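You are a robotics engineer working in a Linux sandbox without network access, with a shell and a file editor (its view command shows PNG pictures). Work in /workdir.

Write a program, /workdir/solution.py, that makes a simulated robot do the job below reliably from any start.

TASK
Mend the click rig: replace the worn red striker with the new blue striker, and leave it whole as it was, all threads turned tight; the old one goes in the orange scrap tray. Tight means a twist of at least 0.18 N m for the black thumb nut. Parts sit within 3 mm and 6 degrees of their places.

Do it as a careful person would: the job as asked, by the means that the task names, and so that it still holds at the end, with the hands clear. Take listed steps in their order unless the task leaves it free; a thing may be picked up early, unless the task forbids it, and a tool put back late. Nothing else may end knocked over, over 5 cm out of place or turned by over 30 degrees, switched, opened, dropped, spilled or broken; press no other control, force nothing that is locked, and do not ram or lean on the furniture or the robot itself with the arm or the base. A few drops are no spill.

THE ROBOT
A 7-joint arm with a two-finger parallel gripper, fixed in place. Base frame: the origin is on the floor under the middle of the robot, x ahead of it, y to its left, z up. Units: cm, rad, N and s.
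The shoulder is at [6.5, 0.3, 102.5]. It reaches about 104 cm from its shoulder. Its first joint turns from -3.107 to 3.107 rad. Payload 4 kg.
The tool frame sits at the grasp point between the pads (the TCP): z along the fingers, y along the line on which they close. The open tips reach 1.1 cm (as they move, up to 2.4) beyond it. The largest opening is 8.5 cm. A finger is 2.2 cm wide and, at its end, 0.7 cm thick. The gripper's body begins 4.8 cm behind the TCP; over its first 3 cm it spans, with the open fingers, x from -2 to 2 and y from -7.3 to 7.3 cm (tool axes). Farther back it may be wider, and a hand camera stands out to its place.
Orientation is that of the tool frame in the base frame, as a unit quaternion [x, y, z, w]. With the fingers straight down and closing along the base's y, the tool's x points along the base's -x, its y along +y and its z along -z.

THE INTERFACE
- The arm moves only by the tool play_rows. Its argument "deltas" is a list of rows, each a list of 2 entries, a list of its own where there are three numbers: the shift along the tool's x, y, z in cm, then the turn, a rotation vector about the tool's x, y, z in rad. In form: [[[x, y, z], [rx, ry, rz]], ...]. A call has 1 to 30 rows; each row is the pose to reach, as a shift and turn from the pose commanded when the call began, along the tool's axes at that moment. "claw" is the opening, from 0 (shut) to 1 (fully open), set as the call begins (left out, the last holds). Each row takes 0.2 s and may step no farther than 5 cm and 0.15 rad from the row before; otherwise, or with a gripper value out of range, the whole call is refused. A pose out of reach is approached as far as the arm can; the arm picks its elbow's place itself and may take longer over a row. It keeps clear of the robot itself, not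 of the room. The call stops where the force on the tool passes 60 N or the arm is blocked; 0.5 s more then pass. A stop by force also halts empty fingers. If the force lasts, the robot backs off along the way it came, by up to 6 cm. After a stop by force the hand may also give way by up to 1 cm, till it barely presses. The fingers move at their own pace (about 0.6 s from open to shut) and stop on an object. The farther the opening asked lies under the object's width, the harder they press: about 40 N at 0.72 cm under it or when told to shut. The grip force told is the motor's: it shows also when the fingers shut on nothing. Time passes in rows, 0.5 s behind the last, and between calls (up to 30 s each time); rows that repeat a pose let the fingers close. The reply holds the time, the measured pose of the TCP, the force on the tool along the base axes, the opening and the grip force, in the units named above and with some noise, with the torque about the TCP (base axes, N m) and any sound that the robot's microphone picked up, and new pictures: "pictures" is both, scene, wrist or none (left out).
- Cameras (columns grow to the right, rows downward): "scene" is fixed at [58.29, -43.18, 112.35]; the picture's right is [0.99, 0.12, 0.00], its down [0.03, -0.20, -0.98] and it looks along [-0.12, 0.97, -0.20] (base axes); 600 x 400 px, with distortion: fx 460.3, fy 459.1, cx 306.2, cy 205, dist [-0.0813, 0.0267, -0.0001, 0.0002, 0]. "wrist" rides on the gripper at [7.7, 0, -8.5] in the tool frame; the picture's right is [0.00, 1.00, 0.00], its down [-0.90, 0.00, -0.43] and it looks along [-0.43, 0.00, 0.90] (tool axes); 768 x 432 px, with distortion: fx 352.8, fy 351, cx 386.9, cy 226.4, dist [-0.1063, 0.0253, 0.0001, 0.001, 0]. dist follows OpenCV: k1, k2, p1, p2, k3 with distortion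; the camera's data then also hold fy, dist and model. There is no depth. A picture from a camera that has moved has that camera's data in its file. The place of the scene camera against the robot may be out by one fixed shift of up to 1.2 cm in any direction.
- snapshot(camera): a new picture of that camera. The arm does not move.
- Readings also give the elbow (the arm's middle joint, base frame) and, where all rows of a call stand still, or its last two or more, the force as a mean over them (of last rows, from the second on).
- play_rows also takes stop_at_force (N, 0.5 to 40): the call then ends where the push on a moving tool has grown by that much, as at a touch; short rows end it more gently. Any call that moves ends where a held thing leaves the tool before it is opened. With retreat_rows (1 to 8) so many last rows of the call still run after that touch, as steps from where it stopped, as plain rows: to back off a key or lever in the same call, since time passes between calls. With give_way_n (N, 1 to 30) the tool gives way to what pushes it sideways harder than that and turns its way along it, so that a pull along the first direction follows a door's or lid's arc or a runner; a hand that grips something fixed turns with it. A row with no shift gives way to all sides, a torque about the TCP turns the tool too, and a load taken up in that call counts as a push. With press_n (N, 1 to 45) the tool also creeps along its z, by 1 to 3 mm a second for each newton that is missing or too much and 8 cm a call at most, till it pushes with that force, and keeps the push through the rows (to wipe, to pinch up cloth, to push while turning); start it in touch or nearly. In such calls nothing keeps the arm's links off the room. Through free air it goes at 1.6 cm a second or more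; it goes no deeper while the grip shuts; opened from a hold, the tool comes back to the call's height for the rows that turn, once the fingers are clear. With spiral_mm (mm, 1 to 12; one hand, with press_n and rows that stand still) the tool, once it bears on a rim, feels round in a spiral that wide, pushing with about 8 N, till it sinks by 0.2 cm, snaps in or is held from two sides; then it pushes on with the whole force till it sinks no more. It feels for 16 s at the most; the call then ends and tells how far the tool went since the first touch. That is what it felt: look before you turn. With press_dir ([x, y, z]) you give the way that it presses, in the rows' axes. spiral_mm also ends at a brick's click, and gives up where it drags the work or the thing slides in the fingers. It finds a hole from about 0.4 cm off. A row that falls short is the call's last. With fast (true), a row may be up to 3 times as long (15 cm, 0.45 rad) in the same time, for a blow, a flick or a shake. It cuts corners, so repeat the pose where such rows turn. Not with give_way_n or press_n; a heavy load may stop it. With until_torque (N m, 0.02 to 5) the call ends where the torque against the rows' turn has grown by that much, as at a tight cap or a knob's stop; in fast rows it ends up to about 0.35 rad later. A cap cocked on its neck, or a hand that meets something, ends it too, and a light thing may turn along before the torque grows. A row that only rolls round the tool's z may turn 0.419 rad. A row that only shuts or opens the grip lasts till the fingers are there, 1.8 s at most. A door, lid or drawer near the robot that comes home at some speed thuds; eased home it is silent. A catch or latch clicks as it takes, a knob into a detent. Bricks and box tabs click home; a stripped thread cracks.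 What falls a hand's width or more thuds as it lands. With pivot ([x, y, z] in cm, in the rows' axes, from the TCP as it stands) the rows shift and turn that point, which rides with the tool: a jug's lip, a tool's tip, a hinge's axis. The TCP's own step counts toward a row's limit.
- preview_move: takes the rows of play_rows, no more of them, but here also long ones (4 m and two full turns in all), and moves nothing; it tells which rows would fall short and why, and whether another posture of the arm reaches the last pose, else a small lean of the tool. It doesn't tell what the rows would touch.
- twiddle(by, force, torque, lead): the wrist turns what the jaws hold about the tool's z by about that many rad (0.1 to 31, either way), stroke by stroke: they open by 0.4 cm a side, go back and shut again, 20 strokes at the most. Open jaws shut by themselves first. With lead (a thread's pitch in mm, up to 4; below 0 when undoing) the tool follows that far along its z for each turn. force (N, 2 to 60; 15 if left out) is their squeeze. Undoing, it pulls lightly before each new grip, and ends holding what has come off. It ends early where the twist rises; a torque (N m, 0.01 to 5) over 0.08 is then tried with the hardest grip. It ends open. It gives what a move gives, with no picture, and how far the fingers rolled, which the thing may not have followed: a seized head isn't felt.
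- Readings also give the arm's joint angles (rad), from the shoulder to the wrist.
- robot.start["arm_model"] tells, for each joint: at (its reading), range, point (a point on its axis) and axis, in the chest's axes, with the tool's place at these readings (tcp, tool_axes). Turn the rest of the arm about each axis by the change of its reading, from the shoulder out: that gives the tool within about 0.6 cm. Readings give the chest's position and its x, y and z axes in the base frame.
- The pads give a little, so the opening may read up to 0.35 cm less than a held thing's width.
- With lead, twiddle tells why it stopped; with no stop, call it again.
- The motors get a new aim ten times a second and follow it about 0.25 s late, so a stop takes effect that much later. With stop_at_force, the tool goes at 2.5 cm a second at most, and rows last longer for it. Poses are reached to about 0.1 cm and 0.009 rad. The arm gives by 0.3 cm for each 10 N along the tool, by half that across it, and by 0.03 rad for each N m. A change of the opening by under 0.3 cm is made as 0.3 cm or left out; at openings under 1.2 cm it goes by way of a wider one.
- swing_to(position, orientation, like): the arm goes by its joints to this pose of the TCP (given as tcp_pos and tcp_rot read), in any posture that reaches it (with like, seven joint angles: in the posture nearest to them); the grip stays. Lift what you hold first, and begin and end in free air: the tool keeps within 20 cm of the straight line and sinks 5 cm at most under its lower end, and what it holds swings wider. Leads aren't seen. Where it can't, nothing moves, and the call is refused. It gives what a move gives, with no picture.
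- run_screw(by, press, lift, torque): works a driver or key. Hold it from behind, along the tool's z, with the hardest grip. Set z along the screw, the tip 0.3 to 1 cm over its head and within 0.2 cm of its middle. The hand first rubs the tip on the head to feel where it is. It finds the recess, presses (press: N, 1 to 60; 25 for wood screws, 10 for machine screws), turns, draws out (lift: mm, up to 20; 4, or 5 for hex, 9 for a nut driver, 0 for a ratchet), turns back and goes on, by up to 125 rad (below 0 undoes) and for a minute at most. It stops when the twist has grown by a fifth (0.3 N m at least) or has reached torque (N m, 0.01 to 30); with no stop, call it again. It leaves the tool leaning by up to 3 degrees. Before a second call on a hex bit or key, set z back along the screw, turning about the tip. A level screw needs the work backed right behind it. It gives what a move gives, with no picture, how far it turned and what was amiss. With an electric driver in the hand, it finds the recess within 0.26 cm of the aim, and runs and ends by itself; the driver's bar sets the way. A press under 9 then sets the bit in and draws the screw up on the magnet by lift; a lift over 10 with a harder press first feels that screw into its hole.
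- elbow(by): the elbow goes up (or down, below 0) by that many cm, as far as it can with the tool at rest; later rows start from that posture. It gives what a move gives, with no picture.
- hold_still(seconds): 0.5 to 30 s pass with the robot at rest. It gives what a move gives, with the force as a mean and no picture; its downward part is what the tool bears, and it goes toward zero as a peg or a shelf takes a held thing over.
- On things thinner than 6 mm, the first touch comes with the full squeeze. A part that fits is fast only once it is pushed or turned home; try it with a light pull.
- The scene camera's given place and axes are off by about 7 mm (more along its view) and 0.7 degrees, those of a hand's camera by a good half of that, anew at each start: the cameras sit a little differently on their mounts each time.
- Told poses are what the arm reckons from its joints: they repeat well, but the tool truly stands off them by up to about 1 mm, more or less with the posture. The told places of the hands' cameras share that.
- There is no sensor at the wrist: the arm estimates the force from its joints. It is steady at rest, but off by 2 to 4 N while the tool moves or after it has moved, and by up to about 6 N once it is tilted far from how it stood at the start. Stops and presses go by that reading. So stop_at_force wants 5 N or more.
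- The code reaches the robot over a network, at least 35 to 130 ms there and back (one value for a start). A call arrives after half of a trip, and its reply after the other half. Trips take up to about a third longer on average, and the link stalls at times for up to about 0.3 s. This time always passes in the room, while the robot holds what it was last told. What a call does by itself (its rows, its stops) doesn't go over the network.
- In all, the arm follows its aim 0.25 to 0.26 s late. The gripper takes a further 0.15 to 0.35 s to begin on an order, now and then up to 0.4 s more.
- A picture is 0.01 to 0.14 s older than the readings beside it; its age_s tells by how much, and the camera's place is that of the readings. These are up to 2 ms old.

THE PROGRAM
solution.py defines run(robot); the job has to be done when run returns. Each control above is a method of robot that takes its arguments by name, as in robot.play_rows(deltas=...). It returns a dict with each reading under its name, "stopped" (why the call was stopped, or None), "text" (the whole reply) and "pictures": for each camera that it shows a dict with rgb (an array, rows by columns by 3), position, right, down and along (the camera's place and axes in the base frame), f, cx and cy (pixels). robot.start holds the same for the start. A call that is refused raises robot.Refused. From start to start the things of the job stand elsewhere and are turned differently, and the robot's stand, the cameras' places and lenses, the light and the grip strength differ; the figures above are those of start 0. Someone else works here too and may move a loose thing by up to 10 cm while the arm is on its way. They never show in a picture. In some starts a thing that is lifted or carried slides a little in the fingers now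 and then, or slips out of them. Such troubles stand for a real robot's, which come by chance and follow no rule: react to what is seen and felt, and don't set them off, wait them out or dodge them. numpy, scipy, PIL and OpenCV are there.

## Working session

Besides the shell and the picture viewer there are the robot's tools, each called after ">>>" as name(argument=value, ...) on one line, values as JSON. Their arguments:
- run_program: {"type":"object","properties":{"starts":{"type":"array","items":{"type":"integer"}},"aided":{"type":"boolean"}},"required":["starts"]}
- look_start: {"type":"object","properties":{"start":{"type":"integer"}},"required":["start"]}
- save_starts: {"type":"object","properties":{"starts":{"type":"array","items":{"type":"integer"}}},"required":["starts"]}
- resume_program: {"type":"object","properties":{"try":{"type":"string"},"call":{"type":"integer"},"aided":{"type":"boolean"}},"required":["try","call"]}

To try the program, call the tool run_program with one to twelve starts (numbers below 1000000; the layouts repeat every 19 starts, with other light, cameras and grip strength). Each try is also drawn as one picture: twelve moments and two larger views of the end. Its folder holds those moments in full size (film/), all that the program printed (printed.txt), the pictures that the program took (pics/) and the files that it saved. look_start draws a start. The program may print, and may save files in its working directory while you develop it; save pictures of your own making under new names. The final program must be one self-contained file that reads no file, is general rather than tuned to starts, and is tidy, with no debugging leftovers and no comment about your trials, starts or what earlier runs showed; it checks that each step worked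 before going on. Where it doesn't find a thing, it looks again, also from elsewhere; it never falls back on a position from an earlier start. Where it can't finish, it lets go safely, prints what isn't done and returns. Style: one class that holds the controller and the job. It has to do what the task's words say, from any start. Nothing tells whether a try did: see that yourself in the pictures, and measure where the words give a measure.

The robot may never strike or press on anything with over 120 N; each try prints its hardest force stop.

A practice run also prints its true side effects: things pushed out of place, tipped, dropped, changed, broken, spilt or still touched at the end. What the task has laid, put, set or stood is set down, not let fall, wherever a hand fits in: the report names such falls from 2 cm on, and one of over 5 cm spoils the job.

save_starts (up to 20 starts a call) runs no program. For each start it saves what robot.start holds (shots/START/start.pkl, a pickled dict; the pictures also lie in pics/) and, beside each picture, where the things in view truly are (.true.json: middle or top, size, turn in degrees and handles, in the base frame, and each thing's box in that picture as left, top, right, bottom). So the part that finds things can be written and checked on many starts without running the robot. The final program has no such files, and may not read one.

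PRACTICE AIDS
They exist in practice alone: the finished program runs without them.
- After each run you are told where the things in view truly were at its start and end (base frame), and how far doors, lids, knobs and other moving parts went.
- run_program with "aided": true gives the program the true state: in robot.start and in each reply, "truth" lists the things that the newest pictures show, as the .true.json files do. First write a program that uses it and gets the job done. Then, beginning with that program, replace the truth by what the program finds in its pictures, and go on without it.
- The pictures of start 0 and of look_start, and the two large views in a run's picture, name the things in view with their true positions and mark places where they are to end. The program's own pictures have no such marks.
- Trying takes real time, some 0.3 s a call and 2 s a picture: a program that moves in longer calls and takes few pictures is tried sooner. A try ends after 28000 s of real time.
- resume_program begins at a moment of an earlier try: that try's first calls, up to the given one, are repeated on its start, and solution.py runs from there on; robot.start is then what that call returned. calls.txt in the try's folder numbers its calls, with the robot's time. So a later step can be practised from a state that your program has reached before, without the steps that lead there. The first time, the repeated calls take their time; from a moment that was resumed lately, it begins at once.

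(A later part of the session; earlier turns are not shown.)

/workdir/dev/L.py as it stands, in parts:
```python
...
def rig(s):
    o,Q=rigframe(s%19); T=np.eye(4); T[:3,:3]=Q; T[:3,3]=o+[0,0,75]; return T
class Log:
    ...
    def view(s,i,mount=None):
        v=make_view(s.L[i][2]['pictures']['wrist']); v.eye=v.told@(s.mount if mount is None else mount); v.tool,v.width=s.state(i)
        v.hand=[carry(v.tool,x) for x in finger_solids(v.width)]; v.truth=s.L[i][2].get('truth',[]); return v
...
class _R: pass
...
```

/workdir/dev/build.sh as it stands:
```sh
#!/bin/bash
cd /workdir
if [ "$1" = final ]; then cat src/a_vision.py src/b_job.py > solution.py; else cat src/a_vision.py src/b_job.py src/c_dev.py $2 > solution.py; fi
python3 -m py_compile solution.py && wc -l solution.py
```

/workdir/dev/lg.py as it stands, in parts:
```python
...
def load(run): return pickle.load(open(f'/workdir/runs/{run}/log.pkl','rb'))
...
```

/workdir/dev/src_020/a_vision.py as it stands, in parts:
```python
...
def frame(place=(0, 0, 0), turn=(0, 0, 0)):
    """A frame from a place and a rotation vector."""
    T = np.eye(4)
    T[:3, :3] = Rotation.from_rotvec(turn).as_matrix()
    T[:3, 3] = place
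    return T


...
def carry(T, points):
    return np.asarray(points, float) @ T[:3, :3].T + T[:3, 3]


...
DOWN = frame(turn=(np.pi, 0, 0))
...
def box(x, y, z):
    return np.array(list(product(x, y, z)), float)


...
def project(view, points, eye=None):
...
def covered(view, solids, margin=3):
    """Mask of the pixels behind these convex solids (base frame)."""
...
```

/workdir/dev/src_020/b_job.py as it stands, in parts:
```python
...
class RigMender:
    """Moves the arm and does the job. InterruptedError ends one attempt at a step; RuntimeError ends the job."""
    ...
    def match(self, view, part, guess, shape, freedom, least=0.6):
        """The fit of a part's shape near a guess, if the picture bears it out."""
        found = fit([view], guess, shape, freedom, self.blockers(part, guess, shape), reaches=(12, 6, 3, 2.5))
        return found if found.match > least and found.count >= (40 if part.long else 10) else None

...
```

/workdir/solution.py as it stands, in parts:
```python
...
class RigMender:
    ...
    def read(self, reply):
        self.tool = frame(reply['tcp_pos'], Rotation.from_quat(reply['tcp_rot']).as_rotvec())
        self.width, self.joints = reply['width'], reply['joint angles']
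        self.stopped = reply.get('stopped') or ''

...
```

```bash
cd /workdir; for s in 421 422 424 426 430 433; do echo "## $s"; grep -v 'fit m' runs/020_start$s/trace.txt | grep -m2 -B5 -A12 '!!!' | grep -vE 'snap|hold_|^---|^--$|on_seat' | sed 's/  */ /g; s/the commanded pose is now the measured one//' | cut -c1-150 | head -24; done
```

```text
## 421
 grip True [-2. -0.07 2.52] p0.1 
[270] play_ t=833.5 [ 1.98 -18.5 3.51] y-0.0 w=2.4 Fz=-2.0 stop_at_force=20.00 
[271] play_ t=834.2 [ 2.01 -18.46 4.27] y-0.0 w=0.0 Fz=0.2 stopped in row 1: the held thing left the tool; 
!!! seat: the clamp bar slipped out of the fingers
[272] play_ t=835.6 [ 2. -18.47 4.26] y-0.0 w=3.4 Fz=-0.1 claw=0.40 
[273] play_ t=837.5 [ 1.97 -18.49 6.31] y-0.0 w=3.4 Fz=-1.0 stop_at_force=20.00 
[274] play_ t=839.3 [ 1.95 -18.53 22.77] y0.0 w=3.4 Fz=-1.4 
[275] swing t=840.3 [ 2.01 -18.36 23.97] y0.0 w=3.4 Fz=0.0 
 sight clamp bar standing [ 0.05 -19.11 0. ] y0.5 up1.000 
[278] play_ t=842.9 [ 1.99 -18.36 23.97] y0.0 w=4.0 Fz=-0.1 claw=0.47 
[279] swing t=843.9 [ 2.02 -19.02 22.67] y0.6 w=4.0 Fz=-0.5 
 grip True [-2.03 -0.07 2.57] p0.1 
[286] play_ t=853.8 [ 2.02 -19.14 3.48] y0.6 w=2.4 Fz=-3.1 stop_at_force=20.00 
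[287] play_ t=855.5 [ 2.07 -19.12 17.9 ] y0.6 w=0.0 Fz=-2.7 stopped in row 6: the held thing left the tool; 
!!! seat: the clamp bar slipped out of the fingers
[288] play_ t=856.8 [ 2.09 -19.11 17.88] y0.6 w=3.4 Fz=-2.3 claw=0.40 
[289] play_ t=858.4 [ 2.08 -19.15 19.89] y0.6 w=3.4 Fz=-1.4 stop_at_force=20.00 
[290] play_ t=859.2 [ 2.1 -19.12 22.74] y0.6 w=3.4 Fz=-1.9 
[291] swing t=860.2 [ 2.03 -19.01 24.09] y0.1 w=3.4 Fz=-2.0 
 sight clamp bar standing [ 0.56 -19.35 0. ] y-10.5 up1.000 
[294] play_ t=862.8 [ 2.04 -19. 24.04] y0.1 w=4.0 Fz=-2.0 claw=0.47 
[295] swing t=864.1 [ 2.48 -19.71 22.64] y-10.6 w=4.0 Fz=-0.8 
## 422
[71] twidd t=520.9 [ 8.96 -0.07 18.73] y-130.5 w=2.8 Fz=-0.1 by=-31.00 lead=-1.25 force=30.00 fingers rolled: -12.566 | stopped: it has come off its t
[72] play_ t=523.2 [ 8.9 -0.04 21.4 ] y-130.5 w=2.8 Fz=-1.2 stop_at_force=20.00 
[73] play_ t=524.1 [ 8.94 -0.05 22.67] y-130.5 w=2.8 Fz=-0.3 
[74] swing t=526.7 [ 17.98 -11.55 22.7 ] y-150.0 w=0.0 Fz=-2.1 heard: thud | stopped: the held thing left the tool; 
!!! park: the right thumb nut slipped out of the fingers
[75] play_ t=528.1 [ 17.98 -11.55 22.69] y-150.0 w=3.4 Fz=-2.0 claw=0.40 
[76] play_ t=529.6 [ 17.96 -11.53 24.69] y-150.0 w=3.4 Fz=-1.7 stop_at_force=20.00 
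[77] swing t=540.9 [ 19.98 -11.57 24.06] y0.1 w=3.4 Fz=-0.2 
 sight right thumb nut standing [ 18.19 -12.12 0. ] y-150.0 up1.000 
[80] play_ t=543.3 [ 19.98 -11.57 24.06] y-0.3 w=4.4 Fz=-0.4 claw=0.52 
[81] swing t=544.5 [ 18.19 -12.09 22.69] y-0.1 w=4.4 Fz=-1.7 
[82] play_ t=547.0 [ 18.16 -12.09 6.22] y-0.3 w=4.4 Fz=-2.7 
[185] play_ t=688.4 [-1.61 0. 10.11] y-0.1 w=1.6 Fz=-0.4 claw=0.00 
[186] play_ t=691.2 [-1.59 0.02 13.42] y-0.1 w=1.6 Fz=-2.1 stop_at_force=20.00 
 grip True [-0.02 -0.01 5.98] p-0.0 
[188] play_ t=692.8 [-1.62 0.03 25.23] y-0.1 w=1.6 Fz=-2.5 
!!! refused swing_to: it found no way there; nothing moved
[189] swing t=694.9 [-27.78 2.55 25.19] y45.0 w=1.6 Fz=-1.2 
!!! refused swing_to: it found no way there; nothing moved
[190] swing t=697.2 [ 0.02 -10.04 28.04] y-0.0 w=1.6 Fz=-1.6 
!!! refused swing_to: it found no way there; nothing moved
!!! refused swing_to: it found no way there; nothing moved
[191] swing t=703.6 [-24.58 2.55 25.21] y134.7 w=1.6 Fz=-2.0 
[192] swing t=709.2 [-24.61 2.57 25.14] y135.3 w=1.6 Fz=-2.4 
## 424
 sight clamp bar standing [ -0.02 -18.42 0. ] y0.0 up1.000 
[262] play_ t=831.1 [ 2. -18.41 6.26] y-0.3 w=4.04 Fz=-0.2 
[263] play_ t=834.1 [ 1.97 -18.38 2.83] y-0.2 w=4.08 Fz=7.8 stop_at_force=10.00 
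[264] play_ t=835.5 [ 2.04 -18.16 2.98] y0.1 w=0.0 Fz=9.0 claw=0.00 
!!! pick: the fingers missed the clamp bar
[265] play_ t=837.1 [ 2.02 -18.19 2.97] y0.1 w=3.4 Fz=0.2 claw=0.40 
[266] play_ t=838.8 [ 1.98 -18.43 4.59] y0.1 w=3.4 Fz=-1.0 stop_at_force=20.00 
[267] play_ t=841.0 [ 2. -18.46 22.79] y0.1 w=3.4 Fz=0.8 
[268] swing t=841.9 [ 1.99 -18.46 23.98] y0.1 w=3.4 Fz=0.3 
 sight clamp bar standing [ 6.02 -19.27 0. ] y4.7 up1.000 
[271] play_ t=844.6 [ 2. -18.46 23.96] y0.1 w=4.0 Fz=0.3 claw=0.47 
[272] swing t=846.1 [ 8.02 -19.1 22.75] y4.3 w=4.0 Fz=0.2 
## 426
[222] play_ t=770.6 [-14.93 -11.53 2.69] y0.2 w=1.32 Fz=0.8 claw=0.09 
[223] play_ t=772.1 [-14.95 -11.48 3.7 ] y0.2 w=1.32 Fz=0.1 stop_at_force=20.00 
[224] play_ t=774.4 [-14.87 -11.51 22.76] y0.2 w=1.32 Fz=0.1 
[225] swing t=776.0 [-8.59 -5.02 22.94] y-0.1 w=0.72 Fz=-0.2 heard: thud | stopped: the held thing left the tool; 
!!! seat: the buffer slipped out of the fingers
[226] play_ t=777.2 [-8.96 -5.04 23.07] y0.2 w=3.4 Fz=-0.9 claw=0.40 heard: thud, thud
[227] play_ t=778.9 [-8.95 -5.02 25.07] y0.2 w=3.4 Fz=1.5 stop_at_force=20.00 
[228] swing t=779.8 [-6.56 -4.99 23.97] y0.2 w=3.4 Fz=0.6 
 sight buffer None
[231] swing t=782.8 [ 0.43 -10.03 28.98] y-0.3 w=3.4 Fz=1.0 
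[232] play_ t=784.4 [ 0.43 -10.03 28.98] y-0.2 w=8.53 Fz=1.0 claw=1.00 
## 430
[263] play_ t=825.9 [ 2.02 -18.46 2.52] y-0.1 w=4.05 Fz=0.7 stop_at_force=10.00 
[264] play_ t=827.1 [ 2.02 -18.47 2.52] y-0.1 w=2.4 Fz=1.1 claw=0.00 
 grip True [-2.01 0.01 2.52] p-0.0 
[266] play_ t=828.7 [ 2. -18.51 3.58] y-0.1 w=0.0 Fz=-1.1 stop_at_force=20.00 stopped in row 4: the held thing left the tool; 
!!! pick: the clamp bar slipped out of the fingers
[267] play_ t=830.1 [ 1.99 -18.52 3.58] y-0.1 w=3.41 Fz=-0.9 claw=0.40 
[268] play_ t=831.9 [ 1.99 -18.48 5.55] y-0.1 w=3.41 Fz=-0.8 stop_at_force=20.00 
[269] play_ t=833.9 [ 1.93 -18.52 22.74] y-0.1 w=3.41 Fz=-0.1 
[270] swing t=834.8 [ 1.96 -18.54 24. ] y-0.1 w=3.41 Fz=-0.6 
 sight clamp bar standing [ 0.05 -18.56 0. ] y0.0 up1.000 
[273] play_ t=837.2 [ 1.97 -18.54 23.99] y-0.1 w=4.0 Fz=-0.4 claw=0.47 
[274] swing t=838.2 [ 2.06 -18.61 22.68] y-0.1 w=4.0 Fz=-1.0 
## 433
[78] swing t=531.8 [ 17.98 -11.49 22.72] y-135.0 w=2.8 Fz=-0.4 
[81] swing t=533.8 [ 17.99 -11.5 22.72] y-135.0 w=2.8 Fz=0.0 
[82] play_ t=536.0 [ 17.92 -11.54 6.19] y-135.0 w=0.0 Fz=0.4 stopped in row 10: the held thing left the tool; 
!!! park: the right thumb nut slipped out of the fingers
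[83] play_ t=537.4 [ 17.94 -11.5 6.16] y-135.0 w=3.4 Fz=-0.4 claw=0.40 
[84] play_ t=539.0 [ 17.88 -11.53 8.18] y-135.0 w=3.4 Fz=0.2 stop_at_force=20.00 
[85] play_ t=540.8 [ 17.85 -11.57 22.73] y-135.0 w=3.4 Fz=1.0 
[86] swing t=552.5 [ 19.96 -11.54 23.95] y0.1 w=3.4 Fz=-2.0 
 sight right thumb nut standing [ 17.99 -11.18 0. ] y-135.0 up1.000 
[89] play_ t=555.1 [ 19.96 -11.54 23.95] y0.1 w=4.4 Fz=-2.1 claw=0.52 
[90] swing t=556.2 [ 17.98 -11.22 22.67] y0.1 w=4.4 Fz=0.4 
```

```bash
cd /workdir && echo "## 425"; sed -n '/step 12/,$p' runs/020_start425/trace.txt | grep -E 'twidd|!!!|grip|on_seat|step|TOUCH' | sed 's/  */ /g; s/by=\S* lead=\S* force=30.00//' | cut -c1-200; for s in 418 419 420 421 422 423 424 427 430 433; do echo -n "$s: "; sed -n '/step 12/,$p' runs/020_start$s/trace.txt | grep twidd | sed -E 's/.*fingers rolled: (\S+)( \| stopped: (.{0,40}).*)?/\1 \3;/' | tr '\n' ' ' | sed 's/the twist reached the torque asked/TQ/g' | cut -c1-330; echo; done
```

```text
## 425
=== step 12 screw_on left thumb nut call 277
 grip True [-0.06 -0.07 2.69] p-0.1 
[295] play_ t=872.0 [-8.78 -0.07 18.05] y0.1 w=2.8 Fz=2.2 stop_at_force=6.00 stopped in row 16 TOUCH
 grip True [-0.04 -0.07 2.69] p-0.1 
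[297] twidd t=934.0 [-8.73 -0.04 17.8 ] y-99.9 w=4.2 Fz=0.4  torque=0.40 fingers rolled: 14.312
[298] twidd t=994.9 [-8.73 -0.06 17.68] y-99.7 w=4.17 Fz=1.2  torque=0.40 fingers rolled: 12.566
[299] twidd t=1054.0 [-8.8 -0.08 17.49] y-135.8 w=4.2 Fz=1.4  torque=0.40 fingers rolled: 9.617
[300] twidd t=1071.0 [-11.28 -2.01 16.64] y44.4 w=0.0 Fz=1.1  torque=0.40 fingers rolled: 0.0 | stopped: the grip shut on nothing
 on_seat left thumb nut [-8.8 0. 14.6] y0.0 
 on_seat left thumb nut [-8.8 0. 14.6] y0.0 
[313] twidd t=1150.7 [-8.79 -0.06 17.65] y-79.9 w=4.13 Fz=-0.2  fingers rolled: -14.312
[314] twidd t=1221.5 [-8.75 -0.11 18.02] y-80.0 w=3.88 Fz=0.7  fingers rolled: -12.566
[315] twidd t=1289.4 [-8.75 -0.16 18.84] y-80.3 w=2.59 Fz=0.7  fingers rolled: -12.566 | stopped: it has come off its thread and is still held
 grip True [-0.04 -0.02 2.89] p-0.2 
[322] play_ t=1301.6 [-8.83 -0.03 19.16] y-105.2 w=2.59 Fz=1.4 stop_at_force=6.00 stopped in row 10 TOUCH
 grip True [-0.07 0.01 2.89] p-0.2 
[326] play_ t=1306.3 [-8.86 -0.11 19.11] y-105.2 w=2.59 Fz=2.0 stop_at_force=6.00 stopped in row 9 TOUCH
 grip True [-0.03 0.01 2.89] p-0.2 
[330] play_ t=1312.7 [-8.78 -0.12 18.33] y-105.2 w=2.55 Fz=1.2 stop_at_force=6.00 stopped in row 17 TOUCH
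 grip True [-0.04 0.01 2.89] p-0.2 
[332] twidd t=1379.9 [-8.78 -0.08 18.01] y-55.4 w=3.88 Fz=0.2  torque=0.40 fingers rolled: 17.977
[333] twidd t=1442.8 [-8.8 -0.13 17.73] y-105.3 w=3.88 Fz=1.2  torque=0.40 fingers rolled: 13.439
[334] twidd t=1492.5 [-8.78 -0.12 17.62] y69.9 w=3.88 Fz=1.4  torque=0.40 fingers rolled: 6.283 | stopped: the twist at the wrist rose to the torque asked for
[335] twidd t=1504.7 [-8.78 -0.1 17.63] y63.8 w=3.92 Fz=0.7  torque=0.40 fingers rolled: 0.017 | stopped: the twist at the wrist rose to the torque asked for
 on_seat left thumb nut [-8.8 0. 14.6] y0.0 
=== step 13 screw_on right thumb nut call 337
 grip True [ 0.06 -0.07 2.71] p-0.0 
[355] play_ t=1534.4 [ 8.77 -0.08 18.08] y0.0 w=2.8 Fz=2.0 stop_at_force=6.00 stopped in row 20 TOUCH
 grip True [ 0.03 -0.07 2.71] p-0.0 
[357] twidd t=1596.9 [ 8.9 -0.06 17.9 ] y-111.1 w=4.2 Fz=2.4  torque=0.40 fingers rolled: 14.486
[358] twidd t=1656.9 [ 8.82 -0.07 17.64] y-110.8 w=4.17 Fz=0.7  torque=0.40 fingers rolled: 12.566
[359] twidd t=1731.6 [ 8.8 -0.08 17.51] y15.4 w=4.2 Fz=0.8  torque=0.40 fingers rolled: 10.542 | stopped: the twist at the wrist rose to the torque asked for
[360] twidd t=1743.3 [ 8.84 -0.07 17.52] y14.8 w=3.88 Fz=1.2  torque=0.40 fingers rolled: 0.017 | stopped: the twist at the wrist rose to the torque asked for
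 on_seat right thumb nut [ 8.8 0. 14.6] y0.0 
418: 14.312 ; 12.566 ; 11.222 the twist at the wrist rose to the torqu; 0.017 the twist at the wrist rose to the torqu; 14.486 ; 12.566 ; 10.786 the twist at the wrist rose to the torqu; 0.017 the twist at the wrist rose to the torqu; 

419: 14.835 ; 12.566 ; 10.332 the twist at the wrist rose to the torqu; 0.017 the twist at the wrist rose to the torqu; 14.835 ; 12.566 ; 10.332 the twist at the wrist rose to the torqu; 0.017 the twist at the wrist rose to the torqu; 

420: 14.312 ; 12.566 ; 11.118 the twist at the wrist rose to the torqu; 0.017 the twist at the wrist rose to the torqu; 14.486 ; 12.566 ; 10.786 the twist at the wrist rose to the torqu; 0.175 the twist at the wrist rose to the torqu; 

421: 14.137 ; 12.741 ; 10.786 the twist at the wrist rose to the torqu; 0.017 the twist at the wrist rose to the torqu; 14.312 ; 12.741 ; 10.786 the twist at the wrist rose to the torqu; 0.017 the twist at the wrist rose to the torqu; 

422: 14.137 ; 12.566 ; 10.786 the twist at the wrist rose to the torqu; 0.017 the twist at the wrist rose to the torqu; 14.312 ; 12.566 ; 11.24 the twist at the wrist rose to the torqu; 0.017 the twist at the wrist rose to the torqu; 

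423: 14.137 ; 12.566 ; 11.222 the twist at the wrist rose to the torqu; 0.017 the twist at the wrist rose to the torqu; 14.312 ; 12.566 ; 10.786 the twist at the wrist rose to the torqu; 0.017 the twist at the wrist rose to the torqu; 

424: 14.312 ; 12.566 ; 11.24 the twist at the wrist rose to the torqu; 0.017 the twist at the wrist rose to the torqu; 14.486 ; 12.566 ; 10.786 the twist at the wrist rose to the torqu; 0.017 the twist at the wrist rose to the torqu; 

427: 14.312 ; 12.566 ; 10.664 the twist at the wrist rose to the torqu; 0.017 the twist at the wrist rose to the torqu; 14.486 ; 12.566 ; 10.542 the twist at the wrist rose to the torqu; 0.017 the twist at the wrist rose to the torqu; 

430: 14.312 ; 12.566 ; 11.345 the twist at the wrist rose to the torqu; 0.017 the twist at the wrist rose to the torqu; 14.486 ; 12.566 ; 10.542 the twist at the wrist rose to the torqu; 0.017 the twist at the wrist rose to the torqu; 

433: 14.312 ; 12.566 ; 10.786 the twist at the wrist rose to the torqu; 0.017 the twist at the wrist rose to the torqu; 14.486 ; 12.566 ; 10.786 the twist at the wrist rose to the torqu; 0.017 the twist at the wrist rose to the torqu; 
```

```bash
cd /workdir && cat > /tmp/q7.py <<'E'
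exec(open('/workdir/dev/L.py').read())
lg=Log('020_start425')
for i in (295,297,298,299,300,301,332,333,334,335,357,358,359,360):
    r=lg.L[i][2]; print(i,r['time'],np.array(r['joint angles']),r['elbow'],r.get('strokes'),r.get('fingers rolled'),r['force'],r['torque'])
print(lg.L[299][2]['text']); print(lg.L[300][2]['text'])
print(np.array(lg.L[0][2]['arm_model']['range']).T)
for s in (418,420,424,427,433):
    lg=Log(f'020_start{s}'); print(s,[ (np.array(x[2]['joint angles']).round(1).tolist(),x[2].get('strokes')) for x in lg.L if x[0]=='twiddle' and x[1]['by']>0][:4])
E
python3 /tmp/q7.py; grep -l preview_move dev/*.py runs/*/solution.py | head
```

```text
295 872.0 [ 0.73  0.66  0.01  1.29 -0.    1.19 -1.5 ] [25.6, 16.7, 135.7] None None [0.9, -0.5, 2.2] [0.1, 0.13, -0.06]
297 934.0 [ 1.01  0.69  0.55  1.32 -0.38  1.23 -2.96] [21.0, 22.58, 134.61] 6 14.312 [-0.1, 0.5, 0.4] [-0.06, 0.12, -0.04]
298 994.9 [ 1.02  0.7   0.58  1.33 -0.4   1.22 -2.95] [20.7, 22.98, 134.48] 5 12.566 [0.5, 0.0, 1.2] [-0.05, 0.31, 0.03]
299 1054.0 [ 1.33  1.25  1.8   1.33 -1.3   1.86 -3.07] [16.92, 38.71, 115.1] 5 9.617 [-0.5, -0.2, 1.4] [-0.07, 0.18, 0.09]
300 1071.0 [ 1.32  0.9   1.2   1.39 -0.84  1.46 -0.14] [15.1, 32.01, 128.3] 0 0.0 [-0.2, 0.1, 1.1] [0.04, 0.24, 0.16]
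301 1072.2 [ 1.32  0.9   1.2   1.39 -0.84  1.46 -0.14] [15.1, 32.01, 128.3] None None [0.2, 0.3, 1.0] [0.04, 0.24, 0.17]
332 1379.9 [ 1.01  0.68  0.52  1.33 -0.34  1.2  -2.21] [20.7, 22.2, 134.99] 6 17.977 [-1.4, -0.5, 0.2] [0.04, -0.05, -0.06]
333 1442.8 [ 1.08  0.71  0.66  1.34 -0.43  1.23 -3.02] [19.59, 24.2, 134.2] 5 13.439 [-0.7, -0.3, 1.2] [0.08, -0.07, 0.15]
334 1492.5 [ 0.66  0.66 -0.12  1.32  0.08  1.16 -0.34] [26.7, 15.2, 135.8] 5 6.283 [-0.1, 0.6, 1.4] [-0.14, 0.2, 0.07]
335 1504.7 [ 0.67  0.66 -0.09  1.32  0.06  1.16 -0.44] [26.42, 15.5, 135.91] 2 0.017 [-0.8, -0.5, 0.7] [0.16, -0.14, 0.04]
357 1596.9 [ 0.68  0.79  0.58  1.14 -0.42  1.33 -2.86] [29.8, 18.51, 131.8] 6 14.486 [-0.4, 0.4, 2.4] [-0.07, 0.01, 0.03]
358 1656.9 [ 0.71  0.8   0.61  1.15 -0.43  1.32 -2.86] [29.5, 19.29, 131.6] 5 12.566 [0.2, -0.9, 0.7] [0.27, 0.03, 0.17]
359 1731.6 [ 0.47  0.75  0.11  1.13 -0.07  1.26 -0.89] [31.91, 12.59, 133.09] 7 10.542 [0.1, 1.1, 0.8] [-0.23, 0.13, 0.13]
360 1743.3 [ 0.47  0.75  0.11  1.13 -0.07  1.26 -0.9 ] [31.91, 12.59, 133.09] 2 0.017 [-0.4, -0.6, 1.2] [0.06, 0.11, 0.07]
time: 1054.0
tcp_pos: [47.14, 36.3, 92.49]
tcp_rot: [0.006, 1.0, -0.003, -0.001]
force: [-0.5, -0.2, 1.4]
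mean force: [-0.43, -0.02, 1.42]
torque: [-0.07, 0.18, 0.09]
width: 4.2
finger_force: 0.2
joint angles: [1.328, 1.251, 1.801, 1.33, -1.297, 1.861, -3.074]
elbow: [16.92, 38.71, 115.1]
chest position: [-0.01, 0.02, 102.47]
chest axes: [[1.0, 0.0, 0.0], [0.0, 1.0, 0.0], [0.0, 0.0, 1.0]]
fingers rolled: 9.617
strokes: 5
time: 1071.0
tcp_pos: [44.02, 36.69, 91.64]
tcp_rot: [1.0, -0.005, -0.027, -0.003]
force: [-0.2, 0.1, 1.1]
mean force: [-0.24, 0.23, 1.21]
torque: [0.04, 0.24, 0.16]
width: 0.0
finger_force: 30.7
joint angles: [1.321, 0.897, 1.196, 1.388, -0.843, 1.456, -0.14]
elbow: [15.1, 32.01, 128.3]
chest position: [-0.01, 0.02, 102.47]
chest axes: [[1.0, 0.0, 0.0], [0.0, 1.0, 0.0], [0.0, 0.0, 1.0]]
fingers rolled: 0.0
strokes: 0
stopped: the grip shut on nothing
[[-3.05 -2.2  -3.05  0.03 -3.05 -2.04 -3.05]
 [ 3.05  2.2   3.05  2.53  3.05  2.04  3.05]]
418 [([1.0, 0.7, 0.5, 1.3, -0.4, 1.2, -3.0], 6), ([1.0, 0.7, 0.6, 1.3, -0.4, 1.2, -3.0], 5), ([0.8, 0.7, 0.1, 1.3, -0.1, 1.2, -1.1], 6), ([0.8, 0.7, 0.1, 1.3, -0.1, 1.2, -1.2], 2)]
420 [([1.0, 0.7, 0.6, 1.3, -0.4, 1.2, -3.0], 6), ([1.0, 0.7, 0.6, 1.3, -0.4, 1.2, -3.0], 5), ([0.8, 0.7, 0.1, 1.3, -0.0, 1.2, -1.0], 6), ([0.8, 0.7, 0.1, 1.3, -0.1, 1.2, -1.2], 2)]
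424 [([1.0, 0.7, 0.6, 1.3, -0.4, 1.2, -3.0], 6), ([1.0, 0.7, 0.6, 1.3, -0.4, 1.2, -3.0], 5), ([0.8, 0.7, 0.1, 1.3, -0.1, 1.2, -1.1], 6), ([0.8, 0.7, 0.1, 1.3, -0.1, 1.2, -1.2], 2)]
427 [([1.0, 0.7, 0.6, 1.3, -0.4, 1.2, -3.0], 6), ([1.0, 0.7, 0.6, 1.3, -0.4, 1.2, -3.0], 5), ([0.7, 0.7, -0.1, 1.3, 0.0, 1.2, -0.6], 6), ([0.7, 0.7, -0.0, 1.3, 0.0, 1.2, -0.7], 2)]
433 [([1.0, 0.7, 0.5, 1.3, -0.4, 1.2, -3.0], 6), ([1.0, 0.7, 0.6, 1.3, -0.4, 1.2, -3.0], 5), ([0.7, 0.7, -0.0, 1.3, -0.0, 1.2, -0.8], 6), ([0.7, 0.7, 0.0, 1.3, -0.0, 1.2, -0.9], 2)]
```

```bash
cd /workdir && cat > /tmp/q8.py <<'E'
import pickle,glob,numpy as np
rows=[]
for f in sorted(glob.glob('/workdir/runs/0[12][0348]_start*/log.pkl')):
    L=pickle.load(open(f,'rb'))[0]
    for a,b in zip(L,L[1:]):
        if a[0]==b[0]=='twiddle':
            j=a[2]['joint angles']; rows.append((abs(j[2]),j[6],np.sign(b[1]['by']),np.hypot(*(np.array(a[2]['tcp_pos'])-b[2]['tcp_pos'])[:2]),f.split('/')[-2]))
a=np.array([r[:4] for r in rows]); print(len(a))
for lo,hi in ((0,.3),(.3,.7),(.7,.9),(.9,1.1),(1.1,1.3),(1.3,1.5),(1.5,3)):
    for sg in (-1,1):
        k=(a[:,0]>=lo)&(a[:,0]<hi)&(a[:,2]==sg)
        if k.any(): print(lo,hi,sg,k.sum(),a[k,3].max().round(2))
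print([(round(r[0],2),r[2],r[4]) for r in rows if r[0]>1.25])
E
python3 /tmp/q8.py; cat > solution.py <<'E'
def run(robot):
    for rows in ([[[0,0,3*k],[0,0,0]] for k in (1,2)], [[[-4.5*k,0,0],[0,0,0]] for k in range(1,25)], [[[0,0,0],[0,0,0.14*k]] for k in range(1,30)],[[[0,0,0],[0,0,-0.14*k]] for k in range(1,22)]):
        r=robot.preview_move(deltas=rows); print({k:(v if k in ('text','stopped') or 'short' in k else '..') for k,v in r.items()})
    print(robot.hold_still(seconds=0.5)['time'])
E
```

```text
432
0 0.3 -1 45 0.56
0 0.3 1 58 0.07
0.3 0.7 -1 47 0.28
0.3 0.7 1 109 0.23
0.7 0.9 -1 90 0.3
0.7 0.9 1 8 0.21
0.9 1.1 -1 66 0.13
0.9 1.1 1 8 0.16
1.5 3 1 1 3.14
[(1.8, np.int64(1), '020_start425')]
```

>>> run_program(starts=[0], aided=true)

```text
start 0: the program ran to its end; ended at 2 s after 5 calls; force stops 0; side effects: none; picture: runs/021_start0/film.png
truly, at the start (base frame, cm): new blue striker middle [71.8, 17.3, 79.0], turned -45.0 degrees; blue striker middle [54.5, 28.9, 82.4], turned -45.0 degrees; orange buffer middle [52.3, 31.2, 85.5], turned -45.0 degrees; orange buffer middle [54.5, 28.9, 85.5], turned -45.0 degrees; white coil block middle [53.4, 30.1, 87.7], turned -45.0 degrees; yellow clamp bar middle [53.4, 30.1, 89.3], turned -45.0 degrees; black thumb nut middle [47.2, 36.3, 90.4], turned -45.0 degrees; black thumb nut middle [59.6, 23.8, 90.4], turned -45.0 degrees; worn red striker middle [52.3, 31.2, 82.4], turned -45.0 degrees; orange scrap tray top [37.8, 51.3, 75.4], turned -45.0 degrees; left mouse button middle [55.9, 30.0, 78.9], turned to -0.0 degrees (shut 0.0, open 1.0)
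truly, at the end (base frame, cm): new blue striker middle [71.8, 17.3, 79.0], turned -45.0 degrees; blue striker middle [54.5, 28.9, 82.4], turned -45.0 degrees; orange buffer middle [52.3, 31.2, 85.5], turned -45.0 degrees; orange buffer middle [54.5, 28.9, 85.5], turned -45.0 degrees; white coil block middle [53.4, 30.1, 87.7], turned -45.0 degrees; yellow clamp bar middle [53.4, 30.1, 89.3], turned -45.0 degrees; black thumb nut middle [47.2, 36.3, 90.4], turned -45.0 degrees; black thumb nut middle [59.6, 23.8, 90.4], turned -45.0 degrees; worn red striker middle [52.3, 31.2, 82.4], turned -45.0 degrees; orange scrap tray top [37.8, 51.3, 75.4], turned -45.0 degrees; left mouse button middle [55.9, 30.0, 78.9], turned to -0.0 degrees (shut 0.0, open 1.0)
truly, parts that move: left mouse button turns from 0 (shut) to 1 (open) degrees: -0 at the start, -0 to -0 on the way, -0 at the end
{'stopped': None, 'text': 'every row is in reach', 'every row is in reach': '..', 'truth': '..', 'pictures': '..'}
{'stopped': None, 'text': 'would fall short: row 6, 7, 8, 9, 10, 11, 12, 13, 14, 15, 16, 17, 18, 19, 20, 21, 22, 23, 24 (row 6: joint 1, 6, 7 at its end (1 is at the shoulder); short by 1.3 cm and 0.0 rad; no clear posture reaches the last pose from here)', 'would fall short': 'row 6, 7, 8, 9, 10, 11, 12, 13, 14, 15, 16, 17, 18, 19, 20, 21, 22, 23, 24 (row 6: joint 1, 6, 7 at its end (1 is at the shoulder); short by 1.3 cm and 0.0 rad; no clear posture reaches the last pose from here)', 'truth': '..', 'pictures': '..'}
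{'stopped': None, 'text': 'every row is in reach', 'every row is in reach': '..', 'truth': '..', 'pictures': '..'}
{'stopped': None, 'text': 'would fall short: row 9, 10, 11, 12, 13, 14, 15, 16, 17, 18, 19, 20, 21 (row 9: joint 6, 7 at its end (1 is at the shoulder); short by 0.2 cm and 0.175 rad; another posture of the arm reaches the last pose)', 'would fall short': 'row 9, 10, 11, 12, 13, 14, 15, 16, 17, 18, 19, 20, 21 (row 9: joint 6, 7 at its end (1 is at the shoulder); short by 0.2 cm and 0.175 rad; another posture of the arm reaches the last pose)', 'truth': '..', 'pictures': '..'}
1.5
```

```bash
cd /workdir && dev/build.sh final
```

```text
1251 solution.py
```

```bash
cd /workdir && cat > dev/t12.py <<'E'
exec(open('/workdir/dev/L.py').read())
import glob,re,collections
res=collections.defaultdict(list)
r=_R()
for f in sorted(glob.glob('/workdir/runs/0[12][034]_start*/trace.txt')):
    run=f.split('/')[-2]; lg=Log(run); r.start=lg.L[0][2]; m=RigMender(r); part=None; snap=None
    for l in open(f):
        k=re.match(r'--- (\w+) (.*)',l)
        if k: part=next((p for p in m.parts if p.name==k[2].strip()),None) if k[1]=='park' else None
        k=re.match(r'\[(\d+)\] snap',l)
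        if k: snap=int(k[1])
        k=re.match(r'\s+grip True \[\s*(\S+)\s+(\S+)\s+(\S+)\s*\]',l)
        if k and part:
            v=lg.view(snap); P=v.tool@frame([float(x) for x in k.groups()])@DOWN; spot=P.copy(); spot[2,3]=lg.rig[2,3]
            low,high=part.bounds; patch=box(np.arange(low[0]-1.5,high[0]+1.5,0.3),np.arange(low[1]-2,high[1]+2,0.3),[0])
            pts=carry(spot,patch); px=np.rint(project(v,pts)).astype(int); hid=covered(v,list(v.hand)+[carry(P,s) for s,_ in part.shape],6)
            px=px[np.all((px>=0)&(px<hid.shape[::-1]),axis=1)]; px=px[~hid[px[:,1],px[:,0]]]; c=v.rgb[px[:,1],px[:,0]]
            res[part.name.split()[-1]].append((len(px)/len(pts),np.median(c),np.percentile(c.mean(1),1.5)/np.median(c),np.percentile(np.ptp(c,axis=1),98.5),run,snap))
for n,a in res.items():
    print(n,len(a)); print(np.percentile(np.array([x[:4] for x in a]),[0,5,50,100],axis=0).T, sorted(a,key=lambda x:x[2])[0][4:], sorted(a,key=lambda x:-x[3])[0][4:])
E
python3 dev/t12.py
```

```text
nut 69
[[  0.58   0.59   0.62   0.68]
 [142.78 147.83 160.56 171.11]
 [  0.71   0.76   0.87   0.94]
 [  2.39   2.76   4.45  10.25]] ('020_start418', 79) ('020_start425', 79)
bar 34
[[  0.18   0.18   0.2    0.22]
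 [165.49 166.19 177.71 193.87]
 [  0.47   0.52   0.7    0.77]
 [  5.48   5.7    8.51  15.69]] ('014_start317', 106) ('020_start425', 102)
block 35
[[  0.08   0.09   0.12   0.14]
 [129.73 133.49 165.47 177.43]
 [  0.44   0.47   0.59   0.72]
 [  3.49   3.78   5.25  11.38]] ('014_start317', 129) ('020_start425', 125)
buffer 32
[[  0.64   0.64   0.65   0.71]
 [157.22 162.12 166.93 179.44]
 [  0.88   0.89   0.93   0.95]
 [  2.74   3.18   6.02   9.14]] ('020_start426', 155) ('014_start317', 155)
```

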